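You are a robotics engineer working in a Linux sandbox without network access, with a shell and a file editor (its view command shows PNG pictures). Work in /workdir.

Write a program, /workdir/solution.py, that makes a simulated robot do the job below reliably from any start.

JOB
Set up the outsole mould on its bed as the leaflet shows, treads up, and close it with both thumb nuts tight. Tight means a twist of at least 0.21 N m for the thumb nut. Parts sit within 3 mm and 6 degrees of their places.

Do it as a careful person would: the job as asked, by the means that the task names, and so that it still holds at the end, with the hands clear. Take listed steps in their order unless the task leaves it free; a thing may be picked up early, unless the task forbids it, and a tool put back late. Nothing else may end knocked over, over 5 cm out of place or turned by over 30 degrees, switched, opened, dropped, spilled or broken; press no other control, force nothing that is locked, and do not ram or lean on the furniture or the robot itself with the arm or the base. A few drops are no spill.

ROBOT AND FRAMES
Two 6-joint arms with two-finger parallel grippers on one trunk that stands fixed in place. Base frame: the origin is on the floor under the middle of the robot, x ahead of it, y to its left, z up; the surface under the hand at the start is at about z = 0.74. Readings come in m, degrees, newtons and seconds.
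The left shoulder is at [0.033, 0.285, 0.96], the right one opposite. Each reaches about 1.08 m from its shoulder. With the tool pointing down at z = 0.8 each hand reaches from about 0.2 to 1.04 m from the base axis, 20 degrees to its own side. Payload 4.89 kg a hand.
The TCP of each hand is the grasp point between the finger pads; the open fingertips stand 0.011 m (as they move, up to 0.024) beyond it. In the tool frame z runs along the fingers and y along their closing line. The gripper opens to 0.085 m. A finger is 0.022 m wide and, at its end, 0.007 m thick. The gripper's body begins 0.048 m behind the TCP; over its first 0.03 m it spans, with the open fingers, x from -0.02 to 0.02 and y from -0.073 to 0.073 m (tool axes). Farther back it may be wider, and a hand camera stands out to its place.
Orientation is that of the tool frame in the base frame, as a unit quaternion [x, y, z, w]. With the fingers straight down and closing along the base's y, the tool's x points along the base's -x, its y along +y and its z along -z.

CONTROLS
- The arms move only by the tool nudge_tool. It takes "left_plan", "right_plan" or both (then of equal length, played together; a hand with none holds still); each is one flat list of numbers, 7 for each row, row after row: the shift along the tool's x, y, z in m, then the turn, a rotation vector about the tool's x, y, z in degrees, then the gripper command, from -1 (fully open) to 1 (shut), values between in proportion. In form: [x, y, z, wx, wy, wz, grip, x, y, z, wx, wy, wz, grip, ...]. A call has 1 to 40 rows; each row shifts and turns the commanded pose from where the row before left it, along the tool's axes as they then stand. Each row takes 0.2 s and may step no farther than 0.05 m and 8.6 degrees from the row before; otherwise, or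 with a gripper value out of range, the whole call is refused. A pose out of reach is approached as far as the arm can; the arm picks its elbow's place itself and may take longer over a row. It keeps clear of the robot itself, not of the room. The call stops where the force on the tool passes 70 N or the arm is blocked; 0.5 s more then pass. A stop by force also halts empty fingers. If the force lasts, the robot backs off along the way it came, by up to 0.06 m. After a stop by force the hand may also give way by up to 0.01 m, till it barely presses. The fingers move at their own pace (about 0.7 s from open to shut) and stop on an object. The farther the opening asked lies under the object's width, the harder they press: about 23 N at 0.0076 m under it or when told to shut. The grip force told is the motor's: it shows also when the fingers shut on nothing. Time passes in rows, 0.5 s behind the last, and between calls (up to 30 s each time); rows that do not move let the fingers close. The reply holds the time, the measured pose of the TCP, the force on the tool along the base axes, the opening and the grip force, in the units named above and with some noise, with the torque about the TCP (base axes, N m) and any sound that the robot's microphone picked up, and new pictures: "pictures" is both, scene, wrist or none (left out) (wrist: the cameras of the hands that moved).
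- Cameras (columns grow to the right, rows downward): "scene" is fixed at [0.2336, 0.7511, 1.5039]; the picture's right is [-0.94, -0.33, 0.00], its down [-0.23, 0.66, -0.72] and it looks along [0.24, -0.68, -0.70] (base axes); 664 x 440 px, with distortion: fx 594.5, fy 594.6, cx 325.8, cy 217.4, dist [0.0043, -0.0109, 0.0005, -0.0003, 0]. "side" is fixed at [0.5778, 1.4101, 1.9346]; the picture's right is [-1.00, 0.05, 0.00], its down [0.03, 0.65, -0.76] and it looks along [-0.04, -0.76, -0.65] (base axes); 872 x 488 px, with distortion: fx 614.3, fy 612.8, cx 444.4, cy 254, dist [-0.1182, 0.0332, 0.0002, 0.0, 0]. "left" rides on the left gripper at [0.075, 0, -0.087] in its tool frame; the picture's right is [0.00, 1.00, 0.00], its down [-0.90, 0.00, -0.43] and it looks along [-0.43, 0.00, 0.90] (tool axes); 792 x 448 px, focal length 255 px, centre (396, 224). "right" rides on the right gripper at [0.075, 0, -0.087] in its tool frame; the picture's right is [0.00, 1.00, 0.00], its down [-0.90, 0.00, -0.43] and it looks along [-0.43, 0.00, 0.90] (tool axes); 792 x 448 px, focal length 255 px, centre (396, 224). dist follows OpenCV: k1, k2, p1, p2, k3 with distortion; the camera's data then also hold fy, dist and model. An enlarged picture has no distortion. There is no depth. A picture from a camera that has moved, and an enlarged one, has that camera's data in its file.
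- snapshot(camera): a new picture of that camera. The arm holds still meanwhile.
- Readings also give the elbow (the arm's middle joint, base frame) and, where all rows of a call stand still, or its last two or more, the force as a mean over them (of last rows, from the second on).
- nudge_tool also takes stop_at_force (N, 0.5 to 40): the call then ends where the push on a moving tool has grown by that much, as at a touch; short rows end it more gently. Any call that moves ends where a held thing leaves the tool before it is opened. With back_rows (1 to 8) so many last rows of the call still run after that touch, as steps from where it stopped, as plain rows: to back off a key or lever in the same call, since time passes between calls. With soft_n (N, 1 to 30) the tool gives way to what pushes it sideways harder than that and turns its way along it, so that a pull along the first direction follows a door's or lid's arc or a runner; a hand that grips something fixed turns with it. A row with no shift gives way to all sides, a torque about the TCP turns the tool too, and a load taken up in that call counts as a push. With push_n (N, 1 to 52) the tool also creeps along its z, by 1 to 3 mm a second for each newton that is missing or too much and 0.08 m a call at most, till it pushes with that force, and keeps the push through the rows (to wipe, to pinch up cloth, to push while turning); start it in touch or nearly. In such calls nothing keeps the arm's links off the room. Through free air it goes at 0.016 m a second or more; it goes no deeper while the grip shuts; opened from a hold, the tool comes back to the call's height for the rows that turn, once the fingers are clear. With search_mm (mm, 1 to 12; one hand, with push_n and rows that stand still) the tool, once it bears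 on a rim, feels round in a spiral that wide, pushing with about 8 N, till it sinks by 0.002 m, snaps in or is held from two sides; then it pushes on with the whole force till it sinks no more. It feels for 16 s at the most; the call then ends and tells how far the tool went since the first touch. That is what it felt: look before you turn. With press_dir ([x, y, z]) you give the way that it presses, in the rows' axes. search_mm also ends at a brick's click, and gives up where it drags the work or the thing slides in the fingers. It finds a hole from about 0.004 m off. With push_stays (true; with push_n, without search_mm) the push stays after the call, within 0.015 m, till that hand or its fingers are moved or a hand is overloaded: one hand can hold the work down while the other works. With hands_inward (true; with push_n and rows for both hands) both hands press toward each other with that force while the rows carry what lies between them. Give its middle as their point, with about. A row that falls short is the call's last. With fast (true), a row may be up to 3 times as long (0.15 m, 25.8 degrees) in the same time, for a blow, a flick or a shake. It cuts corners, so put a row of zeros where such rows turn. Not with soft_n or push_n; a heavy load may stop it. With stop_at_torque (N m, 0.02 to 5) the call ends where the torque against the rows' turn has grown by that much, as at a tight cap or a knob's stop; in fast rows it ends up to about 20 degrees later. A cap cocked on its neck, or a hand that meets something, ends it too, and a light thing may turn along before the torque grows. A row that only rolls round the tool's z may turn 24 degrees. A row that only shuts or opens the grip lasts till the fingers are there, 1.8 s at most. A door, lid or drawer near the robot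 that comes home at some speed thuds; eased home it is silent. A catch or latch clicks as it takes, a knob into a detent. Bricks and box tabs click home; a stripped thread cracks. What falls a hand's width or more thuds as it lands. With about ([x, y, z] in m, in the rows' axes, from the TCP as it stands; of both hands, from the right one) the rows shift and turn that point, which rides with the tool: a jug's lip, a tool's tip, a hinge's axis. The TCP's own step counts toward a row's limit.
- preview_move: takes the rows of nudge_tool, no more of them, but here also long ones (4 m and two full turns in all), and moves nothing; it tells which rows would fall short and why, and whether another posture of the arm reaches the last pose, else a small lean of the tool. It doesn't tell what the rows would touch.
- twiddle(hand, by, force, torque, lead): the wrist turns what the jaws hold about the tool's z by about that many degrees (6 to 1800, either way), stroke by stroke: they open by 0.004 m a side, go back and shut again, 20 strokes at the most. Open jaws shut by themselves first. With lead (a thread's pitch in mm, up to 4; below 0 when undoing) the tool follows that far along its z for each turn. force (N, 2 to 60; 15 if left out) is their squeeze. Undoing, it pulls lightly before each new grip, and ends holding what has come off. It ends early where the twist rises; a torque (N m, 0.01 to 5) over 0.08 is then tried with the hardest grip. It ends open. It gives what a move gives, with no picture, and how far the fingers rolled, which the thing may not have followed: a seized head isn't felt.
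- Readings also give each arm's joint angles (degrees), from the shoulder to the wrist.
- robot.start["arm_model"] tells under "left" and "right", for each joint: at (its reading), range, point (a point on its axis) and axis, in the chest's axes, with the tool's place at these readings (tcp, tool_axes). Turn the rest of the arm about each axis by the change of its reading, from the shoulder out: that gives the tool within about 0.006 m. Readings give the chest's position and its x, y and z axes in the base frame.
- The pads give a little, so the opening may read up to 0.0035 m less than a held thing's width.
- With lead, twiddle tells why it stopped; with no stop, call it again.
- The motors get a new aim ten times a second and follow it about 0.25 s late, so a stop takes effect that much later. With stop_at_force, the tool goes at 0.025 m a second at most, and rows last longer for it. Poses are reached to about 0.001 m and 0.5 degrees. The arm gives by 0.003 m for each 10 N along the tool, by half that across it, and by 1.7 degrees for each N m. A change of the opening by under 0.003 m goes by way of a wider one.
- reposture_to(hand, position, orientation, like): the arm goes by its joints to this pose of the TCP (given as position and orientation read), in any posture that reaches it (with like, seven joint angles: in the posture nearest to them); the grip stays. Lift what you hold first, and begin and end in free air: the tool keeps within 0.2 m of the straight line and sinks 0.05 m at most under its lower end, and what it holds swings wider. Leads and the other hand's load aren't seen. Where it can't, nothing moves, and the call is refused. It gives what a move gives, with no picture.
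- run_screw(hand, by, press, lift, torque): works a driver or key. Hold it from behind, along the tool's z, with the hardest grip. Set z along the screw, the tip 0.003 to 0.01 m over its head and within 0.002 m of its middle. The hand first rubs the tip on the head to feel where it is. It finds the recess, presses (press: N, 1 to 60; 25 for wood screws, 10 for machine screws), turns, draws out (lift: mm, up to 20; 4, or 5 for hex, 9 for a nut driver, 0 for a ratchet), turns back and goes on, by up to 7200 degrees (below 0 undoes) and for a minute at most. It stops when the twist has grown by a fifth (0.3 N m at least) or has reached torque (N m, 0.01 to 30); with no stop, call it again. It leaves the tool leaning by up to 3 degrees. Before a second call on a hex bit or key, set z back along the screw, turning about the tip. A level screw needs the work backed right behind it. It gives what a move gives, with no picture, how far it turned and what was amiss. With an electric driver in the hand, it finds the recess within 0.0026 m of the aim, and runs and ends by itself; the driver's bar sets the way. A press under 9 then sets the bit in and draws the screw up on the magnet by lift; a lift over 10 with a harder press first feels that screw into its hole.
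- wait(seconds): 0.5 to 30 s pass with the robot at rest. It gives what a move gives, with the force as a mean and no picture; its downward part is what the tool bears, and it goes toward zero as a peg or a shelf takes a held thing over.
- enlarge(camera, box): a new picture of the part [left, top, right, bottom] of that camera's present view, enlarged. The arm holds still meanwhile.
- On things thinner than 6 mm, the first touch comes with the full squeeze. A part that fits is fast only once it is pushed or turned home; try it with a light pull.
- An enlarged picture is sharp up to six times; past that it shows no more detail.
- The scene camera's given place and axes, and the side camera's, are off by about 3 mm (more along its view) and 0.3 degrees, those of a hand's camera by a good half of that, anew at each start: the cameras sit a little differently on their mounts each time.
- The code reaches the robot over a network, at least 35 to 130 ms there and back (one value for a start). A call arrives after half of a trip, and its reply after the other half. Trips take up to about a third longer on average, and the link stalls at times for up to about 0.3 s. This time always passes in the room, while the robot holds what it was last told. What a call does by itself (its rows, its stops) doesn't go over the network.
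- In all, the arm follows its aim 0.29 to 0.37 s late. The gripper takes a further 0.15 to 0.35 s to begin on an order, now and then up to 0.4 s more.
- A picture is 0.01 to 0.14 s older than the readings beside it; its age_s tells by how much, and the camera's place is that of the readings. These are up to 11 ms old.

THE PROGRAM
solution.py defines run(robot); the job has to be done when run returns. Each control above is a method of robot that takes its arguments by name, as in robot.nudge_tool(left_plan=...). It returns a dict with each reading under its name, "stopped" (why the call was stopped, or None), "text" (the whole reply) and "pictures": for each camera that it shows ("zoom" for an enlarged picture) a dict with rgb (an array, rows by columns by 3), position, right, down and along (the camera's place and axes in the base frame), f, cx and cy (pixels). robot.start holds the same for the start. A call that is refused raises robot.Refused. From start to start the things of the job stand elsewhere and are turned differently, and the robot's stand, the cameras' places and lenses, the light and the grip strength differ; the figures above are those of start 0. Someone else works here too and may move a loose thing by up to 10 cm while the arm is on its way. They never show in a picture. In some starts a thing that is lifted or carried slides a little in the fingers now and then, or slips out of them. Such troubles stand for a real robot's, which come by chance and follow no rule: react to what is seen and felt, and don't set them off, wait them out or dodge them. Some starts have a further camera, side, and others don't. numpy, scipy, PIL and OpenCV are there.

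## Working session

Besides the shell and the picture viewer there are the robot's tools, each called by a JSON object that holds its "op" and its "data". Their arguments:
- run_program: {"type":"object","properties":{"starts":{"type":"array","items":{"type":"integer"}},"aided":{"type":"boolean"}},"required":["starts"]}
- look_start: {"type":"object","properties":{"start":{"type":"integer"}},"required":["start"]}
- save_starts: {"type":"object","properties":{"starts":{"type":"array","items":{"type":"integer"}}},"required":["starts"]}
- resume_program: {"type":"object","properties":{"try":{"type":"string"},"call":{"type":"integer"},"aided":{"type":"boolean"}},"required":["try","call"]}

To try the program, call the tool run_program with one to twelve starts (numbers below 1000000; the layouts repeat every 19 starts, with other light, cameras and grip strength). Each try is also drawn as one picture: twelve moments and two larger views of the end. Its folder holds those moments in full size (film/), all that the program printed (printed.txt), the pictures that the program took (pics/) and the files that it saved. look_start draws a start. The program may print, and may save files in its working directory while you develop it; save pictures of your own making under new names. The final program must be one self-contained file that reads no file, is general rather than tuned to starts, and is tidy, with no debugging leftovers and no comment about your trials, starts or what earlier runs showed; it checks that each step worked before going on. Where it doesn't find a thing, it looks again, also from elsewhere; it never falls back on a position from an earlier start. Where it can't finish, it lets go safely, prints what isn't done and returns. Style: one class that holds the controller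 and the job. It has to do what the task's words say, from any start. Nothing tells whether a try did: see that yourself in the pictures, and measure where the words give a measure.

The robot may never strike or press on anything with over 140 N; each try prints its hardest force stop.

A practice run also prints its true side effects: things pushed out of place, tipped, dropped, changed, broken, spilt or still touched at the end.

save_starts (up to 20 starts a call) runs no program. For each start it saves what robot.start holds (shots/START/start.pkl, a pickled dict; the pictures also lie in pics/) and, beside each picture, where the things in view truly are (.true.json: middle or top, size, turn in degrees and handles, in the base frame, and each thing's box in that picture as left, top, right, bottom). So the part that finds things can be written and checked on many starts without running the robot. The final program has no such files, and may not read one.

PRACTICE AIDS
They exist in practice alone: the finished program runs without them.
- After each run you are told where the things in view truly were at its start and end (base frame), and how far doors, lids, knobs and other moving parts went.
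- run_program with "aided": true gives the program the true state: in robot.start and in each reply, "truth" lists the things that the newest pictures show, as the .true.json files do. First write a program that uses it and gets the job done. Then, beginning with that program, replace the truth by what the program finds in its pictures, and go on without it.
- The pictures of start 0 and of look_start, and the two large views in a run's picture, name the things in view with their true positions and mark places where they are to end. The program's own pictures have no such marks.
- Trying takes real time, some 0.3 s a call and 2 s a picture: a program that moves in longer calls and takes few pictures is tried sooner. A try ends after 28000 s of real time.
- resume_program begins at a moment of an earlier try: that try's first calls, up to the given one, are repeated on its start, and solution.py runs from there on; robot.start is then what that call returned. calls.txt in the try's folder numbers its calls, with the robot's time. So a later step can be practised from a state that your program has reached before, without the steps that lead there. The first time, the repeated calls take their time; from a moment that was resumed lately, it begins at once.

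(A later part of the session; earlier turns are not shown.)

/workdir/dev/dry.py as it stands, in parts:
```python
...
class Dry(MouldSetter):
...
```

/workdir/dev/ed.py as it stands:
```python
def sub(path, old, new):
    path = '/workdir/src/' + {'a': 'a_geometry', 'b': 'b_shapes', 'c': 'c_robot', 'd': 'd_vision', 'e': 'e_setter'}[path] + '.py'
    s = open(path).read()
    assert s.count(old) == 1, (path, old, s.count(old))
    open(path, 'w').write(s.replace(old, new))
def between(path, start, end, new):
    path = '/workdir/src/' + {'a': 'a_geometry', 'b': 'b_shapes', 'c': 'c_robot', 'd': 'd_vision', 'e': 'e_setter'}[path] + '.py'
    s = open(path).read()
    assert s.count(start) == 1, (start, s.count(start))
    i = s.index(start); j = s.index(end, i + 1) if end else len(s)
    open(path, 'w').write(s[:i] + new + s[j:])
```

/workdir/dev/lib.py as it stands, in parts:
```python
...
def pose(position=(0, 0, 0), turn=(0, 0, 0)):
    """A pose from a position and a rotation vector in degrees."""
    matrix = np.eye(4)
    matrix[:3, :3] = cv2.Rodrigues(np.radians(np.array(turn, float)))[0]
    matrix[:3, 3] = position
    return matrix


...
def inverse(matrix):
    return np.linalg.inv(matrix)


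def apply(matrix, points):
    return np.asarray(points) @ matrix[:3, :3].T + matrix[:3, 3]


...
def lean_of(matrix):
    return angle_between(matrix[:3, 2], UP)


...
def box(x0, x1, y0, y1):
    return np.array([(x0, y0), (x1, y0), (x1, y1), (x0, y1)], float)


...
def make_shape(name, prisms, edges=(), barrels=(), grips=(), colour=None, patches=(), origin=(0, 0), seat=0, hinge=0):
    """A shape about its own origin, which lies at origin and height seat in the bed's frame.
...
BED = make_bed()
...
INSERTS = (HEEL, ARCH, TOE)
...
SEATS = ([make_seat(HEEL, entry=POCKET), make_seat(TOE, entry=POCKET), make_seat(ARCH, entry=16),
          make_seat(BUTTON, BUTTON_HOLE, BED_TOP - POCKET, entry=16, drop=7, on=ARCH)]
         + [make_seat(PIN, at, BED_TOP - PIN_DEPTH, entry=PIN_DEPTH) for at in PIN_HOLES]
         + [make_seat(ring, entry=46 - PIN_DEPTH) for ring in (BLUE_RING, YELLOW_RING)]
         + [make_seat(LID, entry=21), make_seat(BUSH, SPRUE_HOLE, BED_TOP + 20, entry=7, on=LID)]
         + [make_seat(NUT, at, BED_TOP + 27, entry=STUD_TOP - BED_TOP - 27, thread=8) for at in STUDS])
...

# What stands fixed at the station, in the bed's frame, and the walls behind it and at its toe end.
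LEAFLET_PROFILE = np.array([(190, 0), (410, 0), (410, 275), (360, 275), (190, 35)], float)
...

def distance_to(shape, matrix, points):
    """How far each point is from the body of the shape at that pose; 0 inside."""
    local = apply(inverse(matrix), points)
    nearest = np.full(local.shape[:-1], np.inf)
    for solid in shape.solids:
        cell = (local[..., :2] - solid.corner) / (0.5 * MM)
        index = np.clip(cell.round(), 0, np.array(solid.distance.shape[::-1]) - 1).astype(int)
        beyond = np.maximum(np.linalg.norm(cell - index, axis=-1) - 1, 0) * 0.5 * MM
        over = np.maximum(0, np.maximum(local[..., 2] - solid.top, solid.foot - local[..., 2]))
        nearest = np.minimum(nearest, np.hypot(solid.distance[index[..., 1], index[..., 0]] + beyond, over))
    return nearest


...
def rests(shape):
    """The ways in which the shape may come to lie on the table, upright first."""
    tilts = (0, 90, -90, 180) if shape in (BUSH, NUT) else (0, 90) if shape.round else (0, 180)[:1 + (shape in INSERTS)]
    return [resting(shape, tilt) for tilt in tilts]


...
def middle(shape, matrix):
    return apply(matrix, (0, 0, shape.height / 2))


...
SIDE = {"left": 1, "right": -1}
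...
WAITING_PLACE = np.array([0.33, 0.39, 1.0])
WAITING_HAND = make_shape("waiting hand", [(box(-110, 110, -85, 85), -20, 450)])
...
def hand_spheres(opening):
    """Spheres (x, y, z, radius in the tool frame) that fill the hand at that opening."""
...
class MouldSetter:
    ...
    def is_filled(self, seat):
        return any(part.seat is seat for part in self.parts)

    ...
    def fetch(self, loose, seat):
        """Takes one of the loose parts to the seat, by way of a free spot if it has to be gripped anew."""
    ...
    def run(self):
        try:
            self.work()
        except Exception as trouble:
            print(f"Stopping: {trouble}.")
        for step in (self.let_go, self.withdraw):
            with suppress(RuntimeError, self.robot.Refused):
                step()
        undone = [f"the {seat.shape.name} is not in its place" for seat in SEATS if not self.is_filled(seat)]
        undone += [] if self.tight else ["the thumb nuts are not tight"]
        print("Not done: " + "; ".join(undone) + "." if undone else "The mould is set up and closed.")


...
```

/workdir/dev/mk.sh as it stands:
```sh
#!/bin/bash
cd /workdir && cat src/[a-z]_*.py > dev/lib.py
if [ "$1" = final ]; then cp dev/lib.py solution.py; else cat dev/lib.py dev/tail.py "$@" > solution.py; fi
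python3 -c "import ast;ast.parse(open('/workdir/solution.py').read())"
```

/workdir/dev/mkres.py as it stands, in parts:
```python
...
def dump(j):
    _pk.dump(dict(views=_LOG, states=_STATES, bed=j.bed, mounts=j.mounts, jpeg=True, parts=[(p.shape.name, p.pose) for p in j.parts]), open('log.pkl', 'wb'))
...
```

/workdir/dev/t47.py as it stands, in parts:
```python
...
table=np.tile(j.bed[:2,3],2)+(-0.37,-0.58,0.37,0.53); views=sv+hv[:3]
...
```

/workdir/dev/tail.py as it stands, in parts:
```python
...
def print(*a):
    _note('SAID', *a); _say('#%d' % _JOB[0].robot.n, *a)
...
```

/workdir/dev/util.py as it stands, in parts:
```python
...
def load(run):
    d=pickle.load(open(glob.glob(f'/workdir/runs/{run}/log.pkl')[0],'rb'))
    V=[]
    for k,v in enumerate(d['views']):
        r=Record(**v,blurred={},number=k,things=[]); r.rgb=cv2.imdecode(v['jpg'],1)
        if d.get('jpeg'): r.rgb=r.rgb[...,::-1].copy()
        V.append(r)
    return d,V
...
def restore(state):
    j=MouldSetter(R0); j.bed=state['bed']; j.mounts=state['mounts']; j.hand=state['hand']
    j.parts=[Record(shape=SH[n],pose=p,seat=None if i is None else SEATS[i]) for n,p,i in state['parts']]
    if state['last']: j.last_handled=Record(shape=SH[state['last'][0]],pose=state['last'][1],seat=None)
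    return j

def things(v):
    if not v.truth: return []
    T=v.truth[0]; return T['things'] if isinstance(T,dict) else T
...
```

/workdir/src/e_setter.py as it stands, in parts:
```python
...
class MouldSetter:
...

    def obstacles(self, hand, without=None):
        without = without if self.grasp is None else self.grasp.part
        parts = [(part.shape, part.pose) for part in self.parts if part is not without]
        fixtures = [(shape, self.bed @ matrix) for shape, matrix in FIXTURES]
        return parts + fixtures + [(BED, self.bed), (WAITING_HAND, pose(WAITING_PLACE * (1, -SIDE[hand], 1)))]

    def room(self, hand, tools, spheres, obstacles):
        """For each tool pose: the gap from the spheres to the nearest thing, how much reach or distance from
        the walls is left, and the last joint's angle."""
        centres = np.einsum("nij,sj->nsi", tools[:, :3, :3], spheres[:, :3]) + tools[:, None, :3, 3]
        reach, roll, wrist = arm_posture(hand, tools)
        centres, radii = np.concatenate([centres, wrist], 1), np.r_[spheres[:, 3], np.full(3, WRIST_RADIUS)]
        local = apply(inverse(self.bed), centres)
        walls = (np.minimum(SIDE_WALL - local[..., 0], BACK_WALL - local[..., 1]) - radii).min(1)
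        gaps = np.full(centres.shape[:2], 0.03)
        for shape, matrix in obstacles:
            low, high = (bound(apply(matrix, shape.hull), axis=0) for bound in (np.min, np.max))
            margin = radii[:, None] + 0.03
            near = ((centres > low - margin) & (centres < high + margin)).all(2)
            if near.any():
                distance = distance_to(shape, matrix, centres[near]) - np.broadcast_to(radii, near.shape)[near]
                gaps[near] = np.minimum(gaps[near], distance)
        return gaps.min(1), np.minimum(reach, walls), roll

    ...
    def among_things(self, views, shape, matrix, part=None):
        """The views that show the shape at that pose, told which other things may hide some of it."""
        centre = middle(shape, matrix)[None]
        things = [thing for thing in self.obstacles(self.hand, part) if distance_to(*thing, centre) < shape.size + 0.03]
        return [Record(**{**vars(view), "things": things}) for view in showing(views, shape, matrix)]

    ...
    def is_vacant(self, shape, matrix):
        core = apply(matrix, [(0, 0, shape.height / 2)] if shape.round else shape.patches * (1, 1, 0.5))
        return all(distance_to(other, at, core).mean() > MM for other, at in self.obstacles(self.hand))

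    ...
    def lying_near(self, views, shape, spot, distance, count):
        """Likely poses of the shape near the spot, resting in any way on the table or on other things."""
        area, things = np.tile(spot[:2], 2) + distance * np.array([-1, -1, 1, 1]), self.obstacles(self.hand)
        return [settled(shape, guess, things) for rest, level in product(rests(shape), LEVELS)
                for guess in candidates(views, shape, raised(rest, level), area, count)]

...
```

```bash
cd /workdir/dev; cat t45.py; cat t35.py; cat ed.py; cat t48.py | head -30
```

```text
"""dry run: round parts lying against fixtures and other parts"""
from dry import *
import sys
rng=np.random.default_rng(int(sys.argv[1])); S=pickle.load(open('/tmp/states.pkl','rb'))
res=Counter(); t00=time.time()
while time.time()-t00<float(sys.argv[2]):
    run,s=S[rng.integers(len(S))]
    j=restore(s); j.__class__=Dry; j._t={}; j.aim=j.tool; j.n=0; j.leans=[]
    seat=next(x for x in SEATS if not j.is_filled(x)); sh=seat.shape
    if not sh.round or (len(sys.argv)>3 and sys.argv[3] not in sh.name): continue
    part=next(p for p in j.parts if p.shape is sh and p.seat is None)
    if any(lean_of(p.pose)>2 or p.seat is None and p.pose[2,3]>0.76 for p in j.parts): continue
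    t=rng.random(); spot=part.pose[:3,3]*(1-t)+j.target(seat)[:3,3]*t+rng.normal(0,0.03,3); spot[2]=0
    m=pose(spot,(0,0,rng.uniform(0,360)))@rests(sh)[1]
    th=j.obstacles('left',part)[:-1]
    pts=np.vstack([np.c_[circle(r*1e3)*MM,np.full(48,z)] for r,a,b in sh.barrels for z in np.linspace(a,b,5)])
    gap=lambda m: min((distance_to(*x,apply(m,pts)).min(),x[0].name) for x in th)
    if gap(m)[0]<0.002: continue
    way=unit(np.cross(m[:3,2],UP))*rng.choice([-1,1])
    for k in range(150):
        if gap(m)[0]<0.0006: break
        m=pose(way*max(0.0005,gap(m)[0]-0.0004))@m
        if apart(m,pose(spot+0.745*UP))>0.15: break
    if gap(m)[0]>0.0006: continue
    if rng.random()<0.5:
        best=m
        for a in np.arange(3,90,3)*rng.choice([-1,1]):
            c=middle(sh,m); n=pose(c,(0,0,a))@pose(-c)@m
            if gap(n)[0]<1e-4: break
            for k in range(40):
                if gap(n)[0]<0.0006: break
                n=pose(way*0.0005)@n
            if gap(n)[0]<0.0006: best=n
        m=best
    part.pose=m0=m; kind='%s %s'%(sh.name,gap(m)[1] if gap(m)[1] in('bed','pin rack','leaflet') else 'part')
    t0=time.time(); out=None
    for n in (0,2):
        j.setbacks[j.progress]=n
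        try: j.fetch([part],seat); out='ok' if n==0 else 'late'; break
        except RuntimeError as e:
            out='no'; err=str(e)
            if j.n: break
    res[kind,out]+=1
    if out=='no':
        nm='/tmp/fail_%s_%d.pkl'%(sys.argv[1],sum(res.values())); pickle.dump((s,m0),open(nm,'wb'))
        print(kind,np.round(apply(inverse(j.bed),middle(sh,m0))*1e3),(inverse(j.bed)@m0)[:2,2],err[:25],j.leans,nm[10:-4],'%.0fs'%(time.time()-t0),flush=True)
for k in sorted({k for k,_ in res}): print('SUM',k,res[k,'ok'],res[k,'late'],res[k,'no'])
"""dry run: overturned / standing inserts"""
from dry import *
import sys
rng=np.random.default_rng(int(sys.argv[1]))
S=pickle.load(open('/tmp/states.pkl','rb')); t00=time.time()
while time.time()-t00<float(sys.argv[2]):
    run,s=S[rng.integers(len(S))]
    j=restore(s); j.__class__=Dry; j._t={}; j.aim=j.tool; j.n=0; j.leans=[]
    seat=next(x for x in SEATS if not j.is_filled(x)); sh=seat.shape
    if sh not in INSERTS: continue
    part=next(p for p in j.parts if p.shape is sh and p.seat is None)
    t=rng.random()*1.1; spot=part.pose[:3,3]*(1-t)+j.target(seat)[:3,3]*t+rng.normal(0,0.05,3); spot[2]=0
    m=pose(spot,(0,0,rng.uniform(0,360)))@resting(sh,180)
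    if np.abs(apply(inverse(j.bed),spot)[0])>0.55: continue
    th=j.obstacles('left',part); m2=settled(sh,m,th)
    if angle_between(m2[:3,2],m[:3,2])>20: continue
    part.pose=m2; t0=time.time()
    try: j.fetch([part],seat); out='ok'
    except RuntimeError as e:
        out=str(e); nm='/tmp/fail_%s_%d.pkl'%(sys.argv[1],time.time()-t00); pickle.dump((s,m2),open(nm,'wb')); out+=' '+nm
    print(sh.name,run[4:],s['call'],np.round(apply(inverse(j.bed),middle(sh,m2))*1e3),'%.0f'%lean_of(m2),out,j.leans,'%.0fs'%(time.time()-t0),flush=True)
def sub(path, old, new):
    path = '/workdir/src/' + {'a': 'a_geometry', 'b': 'b_shapes', 'c': 'c_robot', 'd': 'd_vision', 'e': 'e_setter'}[path] + '.py'
    s = open(path).read()
    assert s.count(old) == 1, (path, old, s.count(old))
    open(path, 'w').write(s.replace(old, new))
def between(path, start, end, new):
    path = '/workdir/src/' + {'a': 'a_geometry', 'b': 'b_shapes', 'c': 'c_robot', 'd': 'd_vision', 'e': 'e_setter'}[path] + '.py'
    s = open(path).read()
    assert s.count(start) == 1, (start, s.count(start))
    i = s.index(start); j = s.index(end, i + 1) if end else len(s)
    open(path, 'w').write(s[:i] + new + s[j:])
from util import *
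import re,sys
for f in sorted(sum((glob.glob('/workdir/runs/%s_start*/log.txt'%r) for r in sys.argv[1:]),[])):
    L=[l for l in open(f) if 'joints allow' not in l]
    try: d=pickle.load(open(f[:-3]+'pkl','rb'))
    except: continue
    B=inverse(d['bed'])
    for i,l in enumerate(L):
        m=re.search(r'SAID Looking again: the (.*) slipped',l)
        if not m or not SH[m[1]].round: continue
        calls=[x for x in L[:i] if re.search(r'#\d+ t=',x)]
        n=int(re.search(r'#(\d+)',calls[-1])[1]); forced=any('DROP' in x for x in L[i-4:i])
        P=lambda x: np.array(re.search(r'<\[(.*?)\]',x)[1].split(),float)/1e3
        a,b=P(calls[-2]),P(calls[-1]); phase='forced' if forced else 'rise' if np.linalg.norm((a-b)[:2])<0.004 and b[2]>a[2] else 'down' if np.linalg.norm((a-b)[:2])<0.004 else 'carry'
        name=TN.get(m[1],m[1]); tr=lambda vs:{tuple(t['centre']):t for v in vs for t in things(Record(**v)) if t['name']==name}
        before=tr([v for v in d['views'] if v['call']<=n]); after=tr([v for v in d['views'] if n<v['call']<n+45])
        new=[t for c,t in after.items() if all(np.linalg.norm(np.subtract(c,c0))>0.003 for c0 in before) and (t['centre'][2]<0.765 or t['tilt']>10 or True)]
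        new=sorted(new,key=lambda t:-t['tilt'])[:1]
        print(f[14:26].replace('_start',' '),m[1][-5:],phase,np.round(apply(B,b)*1e3).astype(int),'->',[(np.round(apply(B,t['centre'])*1e3).astype(int),t['tilt'],'d=%.0f'%(1e3*np.linalg.norm((t['centre']-b)[:2]))) for t in new],re.search(r'stopped in row \d+|$',calls[-1])[0])
```

```bash
cd /workdir; cp -r src src_v6; cd dev; export PYTHONPATH=.:$PYTHONPATH; python3 - <<'E'
from ed import *
between('b','# What stands fixed at the station','\n\ndef distance_to','''# The station in the bed's frame: what is sure to stand there, the room that things may take whose places vary,
# and the walls behind the bed and at its toe end.
LEAFLET = make_shape("leaflet", [(np.array([(0, 0), (220, 0), (220, 275), (170, 275), (0, 35)], float), -165, 345)])
ON_EDGE = pose(turn=np.full(3, 120 / np.sqrt(3)))
FIXTURES = [(make_shape("pin rack", [(box(180, 438, 20, 62), 0, 16)]), np.eye(4)),
            (LEAFLET, pose((0, 0.26, 0)) @ ON_EDGE)]
ZONES = [(make_shape("trial outsoles", [(box(350, 535, 205, 390), 0, 10)]), np.eye(4)),
         (LEAFLET, pose((0, 0.19, 0)) @ ON_EDGE)]
SIDE_WALL, BACK_WALL = 0.6, 0.42


def set_back(shape, matrix, points):
    """The pose of a zone that leaves out the points of a part in it: what takes the zone must stand behind them."""
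    x, y, _ = apply(matrix, shape.hull).T
    within = len(points) and x.min() < points[:, 0].mean() < x.max()
    return pose((0, max(0, points[:, 1].max() - y.min()), 0)) @ matrix if within else matrix
''')
between('e','    def obstacles(self','    def room(self','''    def things(self, without=None):
        """The shapes and poses of what is known to be on the table."""
        parts = [(part.shape, part.pose) for part in self.parts if part is not without]
        return parts + [(shape, self.bed @ matrix) for shape, matrix in FIXTURES] + [(BED, self.bed)]

    def obstacles(self, hand, part=None):
        """What the hand has to keep clear of as it goes for the part, or carries one."""
        lying = part is not None and self.grasp is None
        points = apply(inverse(self.bed) @ part.pose, part.shape.hull) if lying else ()
        zones = [(shape, self.bed @ set_back(shape, matrix, points)) for shape, matrix in ZONES]
        other_hand = (WAITING_HAND, pose(WAITING_PLACE * (1, -SIDE[hand], 1)))
        return self.things(part if self.grasp is None else self.grasp.part) + zones + [other_hand]

''')
sub('e','things = [thing for thing in self.obstacles(self.hand, part) if distance_to','things = [thing for thing in self.things(part) if distance_to')
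sub('e','for other, at in self.obstacles(self.hand))','for other, at in self.things())')
sub('e','np.array([-1, -1, 1, 1]), self.obstacles(self.hand)','np.array([-1, -1, 1, 1]), self.things()')
E
./mk.sh; grep -n "obstacles(" ../src/e_setter.py; grep -n "obstacles\|LEAFLET_PROFILE" tail.py x_*.py; python3 t47.py 020_start160 0 2>&1 | tail -3; grep -n "slipped" ../runs/020_start160/log.txt; ls -la /tmp/states.pkl
```

```text
55:    def obstacles(self, hand, part=None):
96:        start, spheres, obstacles = self.aim, self.moving_spheres(), self.obstacles(self.hand)
183:        gaps, spare, roll = self.room(self.hand, np.array(tools), hand_spheres(OPEN), self.obstacles(self.hand))
339:        obstacles = self.obstacles(hand, part)
401:        obstacles = self.obstacles(self.hand, part)
tail.py:90:_QUIET = set('play obstacles room moving_spheres inward route view view_from among_things measure seating is_filled tool travel use withdraw set_opening feel hover rate missing is_vacant placing target picks free_spots look_at rise look_round is_at place_for is_still_there best_find lying_near look_over leads_on'.split())
x_flip.py:13:            if grasp is not None and all(distance_to(*t, ahead) > 0.03 for t in self.obstacles(self.hand, part)):
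    sh=SH[st['last'][0]]; j.parts=[p for p in j.parts if apart(p.pose,st['last'][1])>1e-6 or p.seat is not None]
          ~~~~~~~~~~^^^
TypeError: 'NoneType' object is not subscriptable
343:   SAID Looking again: the arch insert slipped out of the fingers.
-rw-r--r-- 1 agent agent 136939 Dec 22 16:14 /tmp/states.pkl
```

```bash
cd /workdir/dev; export PYTHONPATH=.:$PYTHONPATH; sed -i "s/set('play obstacles/set('play things obstacles/" tail.py; ./mk.sh; sed -n 338,343p ../runs/020_start160/log.txt | cut -c1-150
cat > t49.py <<'E'
"""dry run: parts lying against the real leaflet's foot"""
from dry import *
import sys
rng=np.random.default_rng(int(sys.argv[1])); S=pickle.load(open('/tmp/states.pkl','rb'))
res=Counter(); t00=time.time()
REAL=make_shape('real',[(np.array([(0,0),(193,0),(193,265)],float),-210,210)])
while time.time()-t00<float(sys.argv[2]):
    run,s=S[rng.integers(len(S))]
    j=restore(s); j.__class__=Dry; j._t={}; j.aim=j.tool; j.n=0; j.leans=[]
    seat=next(x for x in SEATS if not j.is_filled(x)); sh=seat.shape
    if not (sh.round or sh in INSERTS) or (len(sys.argv)>3 and sys.argv[3] not in sh.name): continue
    part=next(p for p in j.parts if p.shape is sh and p.seat is None)
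    if any(lean_of(p.pose)>2 or p.seat is None and p.pose[2,3]>0.76 for p in j.parts): continue
    leaf=j.bed@pose((0.07,rng.uniform(0.19,0.215),0),(0,0,rng.normal(0,2)))@ON_EDGE
    R=rests(sh); r=R[1] if sh.round and rng.random()<0.8 else R[rng.integers(len(R))]
    yw=rng.uniform(0,360) if rng.random()<0.5 else rng.choice([0,90,180,270])+rng.normal(0,2)
    spot=apply(j.bed,(rng.uniform(-0.12,0.26),0.13,0))*(1,1,0)
    m=pose(spot,(0,0,yw))@r
    pts=sh.hull
    while distance_to(REAL,leaf,apply(m,pts)).min()>0.0004: m=pose((0.0004,0,0))@m
    if any(distance_to(*t,apply(m,pts)).min()<0.002 for t in j.things(part)): continue
    part.pose=m0=m; kind='%s %d'%(sh.name,round(lean_of(m)))
    hits=[]
    def play(path,**o):
        for t in path:
            sp=hand_spheres(j.width); hits.append((distance_to(REAL,leaf,apply(t,sp[:,:3]))-sp[:,3]).min())
        return Dry.play(j,path,**o)
    j.play=play
    t0=time.time(); out=None
    for n in (0,2):
        j.setbacks[j.progress]=n
        try: j.fetch([part],seat); out='ok' if n==0 else 'late'; break
        except RuntimeError as e:
            out='no'; err=str(e)
            if j.n: break
    res[kind,out]+=1
    if out=='no' or min(hits)<0:
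        nm='/tmp/fail_%s_%d.pkl'%(sys.argv[1],sum(res.values())); pickle.dump((s,m0),open(nm,'wb'))
        print(kind,out,np.round(apply(inverse(j.bed),middle(sh,m0))*1e3),(inverse(j.bed)@m0)[:2,2],err[:25] if out=='no' else '',j.leans,'bed x %.2f'%j.bed[0,3],'gap %.1f'%(1e3*min(hits or [0])),nm[10:-4],'%.0fs'%(time.time()-t0),flush=True)
for k in sorted({k for k,_ in res}): print('SUM',k,res[k,'ok'],res[k,'late'],res[k,'no'])
E
nproc; for k in 1 2 3; do OMP_NUM_THREADS=1 python3 t49.py $k 200 > /tmp/o$k.txt 2>&1 & done; wait; cat /tmp/o[123].txt | grep -v SUM | cut -c1-150 | head -50; cat /tmp/o[123].txt | grep SUM | awk '{k=$2" "$3" "$4; a[k]+=$5;b[k]+=$6;c[k]+=$7} END{for(k in a) print k,a[k],b[k],c[k]}' | sort
```

```text
        SEEN arch insert 0.95 <[704. -98. 740.] [  0.   0. 140.]>
        #135 t=292 nudge r 2  -> <[ 715.  -108.   768.2] [-39.8  -0.1   0. ]> w=56.8 g=23 F=[-0.44, -0.24, 1.76] T=[0.0, 0.01, -0.02] 
           TEXT ["right joints allow a turn about the tool's z of: [120.0, -230.0]"]
        #136 t=296 nudge r 12  -> <[ 715.3 -107.8  851.9] [-39.8  -0.   -0.1]> w=0.0 g=16 F=[-0.03, 0.14, -0.33] T=[-0.03, 0.01, 0.01] stopped in row 
           TEXT ["right joints allow a turn about the tool's z of: [120.0, -230.0]"]
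   SAID Looking again: the arch insert slipped out of the fingers.
2
guide pin 90 ok [180. 182.   6.] [-1.   -0.04]  [0, 45] bed x 0.62 gap -0.4 2_5 9s
heel insert 0 no [160. 166.   8.] [ 0. -0.] there is no useful way to [] bed x 0.77 gap 0.0 2_24 1s
arch insert 0 no [ 62. 176.   8.] [ 0. -0.] there is no useful way to [] bed x 0.62 gap 0.0 3_1 1s
arch insert 0 1 0 1
arch insert 180 1 0 0
guide pin 0 0 2 0
guide pin 90 22 1 0
heel insert 0 2 0 1
heel insert 180 2 0 0
size button 0 1 0 0
size button 90 3 0 0
sprue bush 90 7 0 0
thumb nut 90 20 1 0
toe insert 0 2 0 0
toe insert 180 2 0 0
```

```bash
cd /workdir/dev; export PYTHONPATH=.:$PYTHONPATH; python3 t47.py 020_start160 136 2>&1 | tail -4 | cut -c1-260; cd ..; for d in runs/017_* runs/020_*; do echo "$d: $(grep SAID $d/log.txt 2>/dev/null | sed 's/.*SAID //; s/Looking again: the //; s/ out of the fingers//; s/The mould is set up and closed/OK/' | cut -c1-50 | tr '\n' '|' | cut -c1-260)"; done
```

```text
False [ 751. -146.  748.] 180 -> [ 751. -146.  748.] 180 0.80 True False 0.80
False [ 748. -146.  748.] 180 -> [ 751. -146.  748.] 180 0.80 True False 0.80
False [ 739. -145.  748.] 180 -> [ 739. -146.  747.] 172 0.21 True False 0.21
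[('0.80', array([ 751., -146.,  748.])), ('0.80', array([ 751., -146.,  748.])), ('0.80', array([ 751., -146.,  748.])), ('0.34', array([570., -52., 776.])), ('0.31', array([ 818., -191.,  764.])), ('0.31', array([573., -56., 779.])), ('0.31', array([ 818., -1
runs/017_start127: OK.|
runs/017_start128: 
runs/017_start129: 
runs/017_start130: toe insert is not between the fingers.|OK.|
runs/017_start131: 
runs/017_start132: 
runs/017_start133: guide pin slipped.|yellow side ring slipped.|sprue bush slipped.|OK.|
runs/017_start134: blue side ring slipped.|OK.|
runs/017_start135: heel insert is not between the fingers.|arch insert slipped.|size button slipped.|size button slipped.|OK.|
runs/017_start136: lid slipped.|OK.|
runs/017_start137: Looking again: there is no free way for the hand.|OK.|
runs/017_start138: heel insert slipped.|guide pin does not go down into its place.|thumb nut slipped.|thumb nut slipped.|OK.|
runs/020_start154: heel insert is not between the fingers.|toe insert slipped.|arch insert does not go down into its place.|guide pin slipped.|OK.|
runs/020_start155: heel insert is not between the fingers.|OK.|
runs/020_start156: fingers met something on their way to the blue sid|OK.|
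runs/020_start157: size button slipped.|guide pin slipped.|guide pin slipped.|guide pin slipped.|thumb nut slipped.|thumb nut slipped.|OK.|
runs/020_start158: size button is not between the fingers.|size button slipped.|sprue bush does not sit in its place.|OK.|
runs/020_start159: OK.|
runs/020_start160: arch insert slipped.|arch insert was not found.|arch insert was not found.|arch insert was not found.|arch insert was not found.|arch insert was not found.|Stopping: the arch insert was not found.|Not done: the arch insert is not in its place; the|
runs/020_start161: heel insert is not between the fingers.|OK.|
runs/020_start162: arch insert slipped.|arch insert slipped.|arch insert slipped.|OK.|
runs/020_start163: OK.|
```

```bash
cd /workdir/runs; f(){ grep -v "joints allow" $1/log.txt | grep -B$3 -m1 "$2" | cut -c1-170; echo; }; f 020_start154 "does not go down" 16; f 020_start156 "met something" 8; f 020_start158 "does not sit" 20
```

```text
        #230 t=513 nudge r 16  -> <[618.9  16.1 851. ] [-90.    0.4  -0.1]> w=56.1 g=35 F=[0.27, 0.21, -1.23] T=[0.06, -0.02, 0.03] 
        #231 t=516 nudge r 12 {'stop_at_force': 4} -> <[619.5  16.2 813.6] [-90.    0.4  -0.1]> w=56.1 g=35 F=[-0.23, -0.01, -1.19] T=[0.04, 0.02, 0.01] 
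        check_hold
         #232 view93
        HOLD arch insert [0.81 0.91] [-1.61  0.01 -0.03] [0.15 3.9  0.26]
        = check_hold 0.0034 
        #233 t=519 nudge r 8  -> <[619.1  16.3 852.3] [-90.    0.4  -0.1]> w=56.1 g=35 F=[-0.02, 0.17, -1.31] T=[0.0, 0.02, -0.01] 
        #234 t=520 nudge r 5  -> <[619.4  19.1 849.5] [-90.   -3.2  -0.3]> w=56.1 g=35 F=[-0.09, 0.1, -1.4] T=[0.05, 0.02, 0.0] 
        #235 t=524 nudge r 12 {'stop_at_force': 4} -> <[619.6  19.8 812.4] [-90.   -3.2  -0.3]> w=56.1 g=34 F=[-0.17, -0.05, -1.27] T=[0.02, 0.04, 0.04] 
        check_hold
         #236 view94
        HOLD arch insert [0.91 0.92] [-0.04 -0.01  0.04] [ 0.06 -0.01  0.1 ]
        = check_hold 0.0001 
        #237 t=526 nudge r 6 {'stop_at_force': 4} -> <[619.7  20.1 803.2] [-90.   -3.2  -0.3]> w=56.1 g=35 F=[-0.19, -0.11, -1.5] T=[0.0, 0.01, -0.04] 
        #238 t=528 nudge r 17 {'stop_at_force': 8} -> <[620.4  20.1 801.4] [-90.   -3.2  -0.2]> w=56.1 g=35 F=[-0.1, -0.3, -0.1] T=[0.03, 0.05, 0.03] stopped in row 6 (ri
        #239 t=545 nudge r 2 {'push_n': 10, 'search_mm': 4} -> <[620.1  20.6 801.3] [-90.8  -3.2  -0.1]> w=56.1 g=35 F=[0.04, 0.88, 6.68] T=[0.07, 0.07, -0.01] 
   SAID Looking again: the arch insert does not go down into its place.

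      set_in {part=blue side ring<[795.7 306.3 740. ] [ -0.   -0.  -99.1]> hand=left width=0.0334 hold=<[-11.  -14.3  35.9] [-0.  0. -0.]> cost=3.7631} blue side ring<[ 0
       pick {part=blue side ring<[795.7 306.3 740. ] [ -0.   -0.  -99.1]> hand=left width=0.0334 hold=<[-11.  -14.3  35.9] [-0.  0. -0.]> cost=3.7631}
        reach {part=blue side ring<[795.7 306.3 740. ] [ -0.   -0.  -99.1]> hand=left width=0.0334 hold=<[-11.  -14.3  35.9] [-0.  0. -0.]> cost=3.7631}
         #198 t=429 nudge r 18  -> <[ 330.9 -392.2 1000. ] [0.3 0.3 0.1]> w=85.2 g=0 F=[-0.38, 0.03, 0.04] T=[-0.03, -0.05, 0.02] 
         #199 t=434 nudge l 17  -> <[811.3 315.7 844.2] [-98.9   0.2   0.1]> w=49.1 g=0 F=[0.23, -0.01, 0.05] T=[0.0, 0.0, 0.0] 
         #200 view68
         #201 t=438 nudge l 18 {'stop_at_force': 4} -> <[811.6 314.8 780.8] [-98.9   0.2   0.1]> w=49.1 g=0 F=[-0.5, 0.1, 1.5] T=[0.01, 0.03, 0.03] stopped in row 16 (lef
        SEEN blue side ring 0.93 <[795.6 306.3 740. ] [ -0.    0.  -98.9]>
   SAID Looking again: the fingers met something on their way to the blue side ring.

         #398 view142
        HOLD sprue bush [0.97 0.98] [ 0.05 -0.05  0.03] [0.01 0.01 0.  ]
        = check_hold 0.0001 
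        #399 t=820 nudge r 6 {'stop_at_force': 4} -> <[671.7  58.6 830.7] [30.1  0.2  0.1]> w=21.9 g=44 F=[0.19, 0.18, -0.46] T=[-0.01, -0.01, 0.01] 
        #400 t=823 nudge r 13 {'stop_at_force': 8} -> <[671.8  60.1 825.5] [30.1  0.2  0.1]> w=21.9 g=44 F=[-1.3, -0.5, -0.2] T=[-0.01, 0.02, 0.02] stopped in row 7 (righ
        #401 t=830 nudge r 2 {'push_n': 10, 'search_mm': 4} -> <[667.6  61.2 820.1] [30.6 -0.2 -0.8]> w=21.9 g=43 F=[-0.36, -1.1, 6.96] T=[-0.01, -0.01, 0.02] stopped in 
       = put <[671.2  58.9 785. ] [-0. -0. 15.]> 
       release
        #402 t=832 nudge r 2  -> <[667.6  61.  820.1] [30.6 -0.2 -0.8]> w=32.0 g=0 F=[0.13, 0.08, 0.01] T=[-0.03, -0.01, 0.05] 
        #403 t=834 nudge r 8  -> <[668.5  59.9 859.2] [30.6 -0.2 -0.8]> w=32.4 g=0 F=[-0.25, -0.04, -0.18] T=[-0.02, -0.03, -0.02] 
      = set_in sprue bush<[667.8  61.1 785.2] [-0.5 -0.7 15.5]> 
     = fetch sprue bush<[667.8  61.1 785.2] [-0.5 -0.7 15.5]> 
     confirm sprue bush<[667.8  61.1 785.2] [-0.5 -0.7 15.5]> sprue bush<[-60.   0.  45.] [0. 0. 0.]>
      #404 t=836 nudge r 7  -> <[673.7 129.1 904.1] [30.6  0.1 -0.2]> w=85.1 g=0 F=[-0.13, 0.03, -0.2] T=[-0.04, -0.03, 0.01] 
      #405 view143
      #406 t=838 nudge r 7  -> <[737.1  26.2 902.9] [30.6  0.1 -0.2]> w=85.1 g=0 F=[-0.05, -0.14, -0.07] T=[0.01, -0.01, 0.0] 
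      #407 view144
      sits sprue bush<[667.8  61.1 785.2] [-0.5 -0.7 15.5]> sprue bush<[-60.   0.  45.] [0. 0. 0.]> [view143, view144]
      SITS sprue bush 0.35 [-0.95 -1.06 -0.52] [ 0.81  0.09 -0.  ]
      = sits False 
   SAID Looking again: the sprue bush does not sit in its place.
```

```bash
cd /workdir/dev; ./mk.sh; df -h /workdir | tail -1; free -m | head -2
```

```text
/dev/vda        252G  8.0G   74G  10% /
               total        used        free      shared  buff/cache   available
Mem:            3984         374        3329          13         530        3609
```

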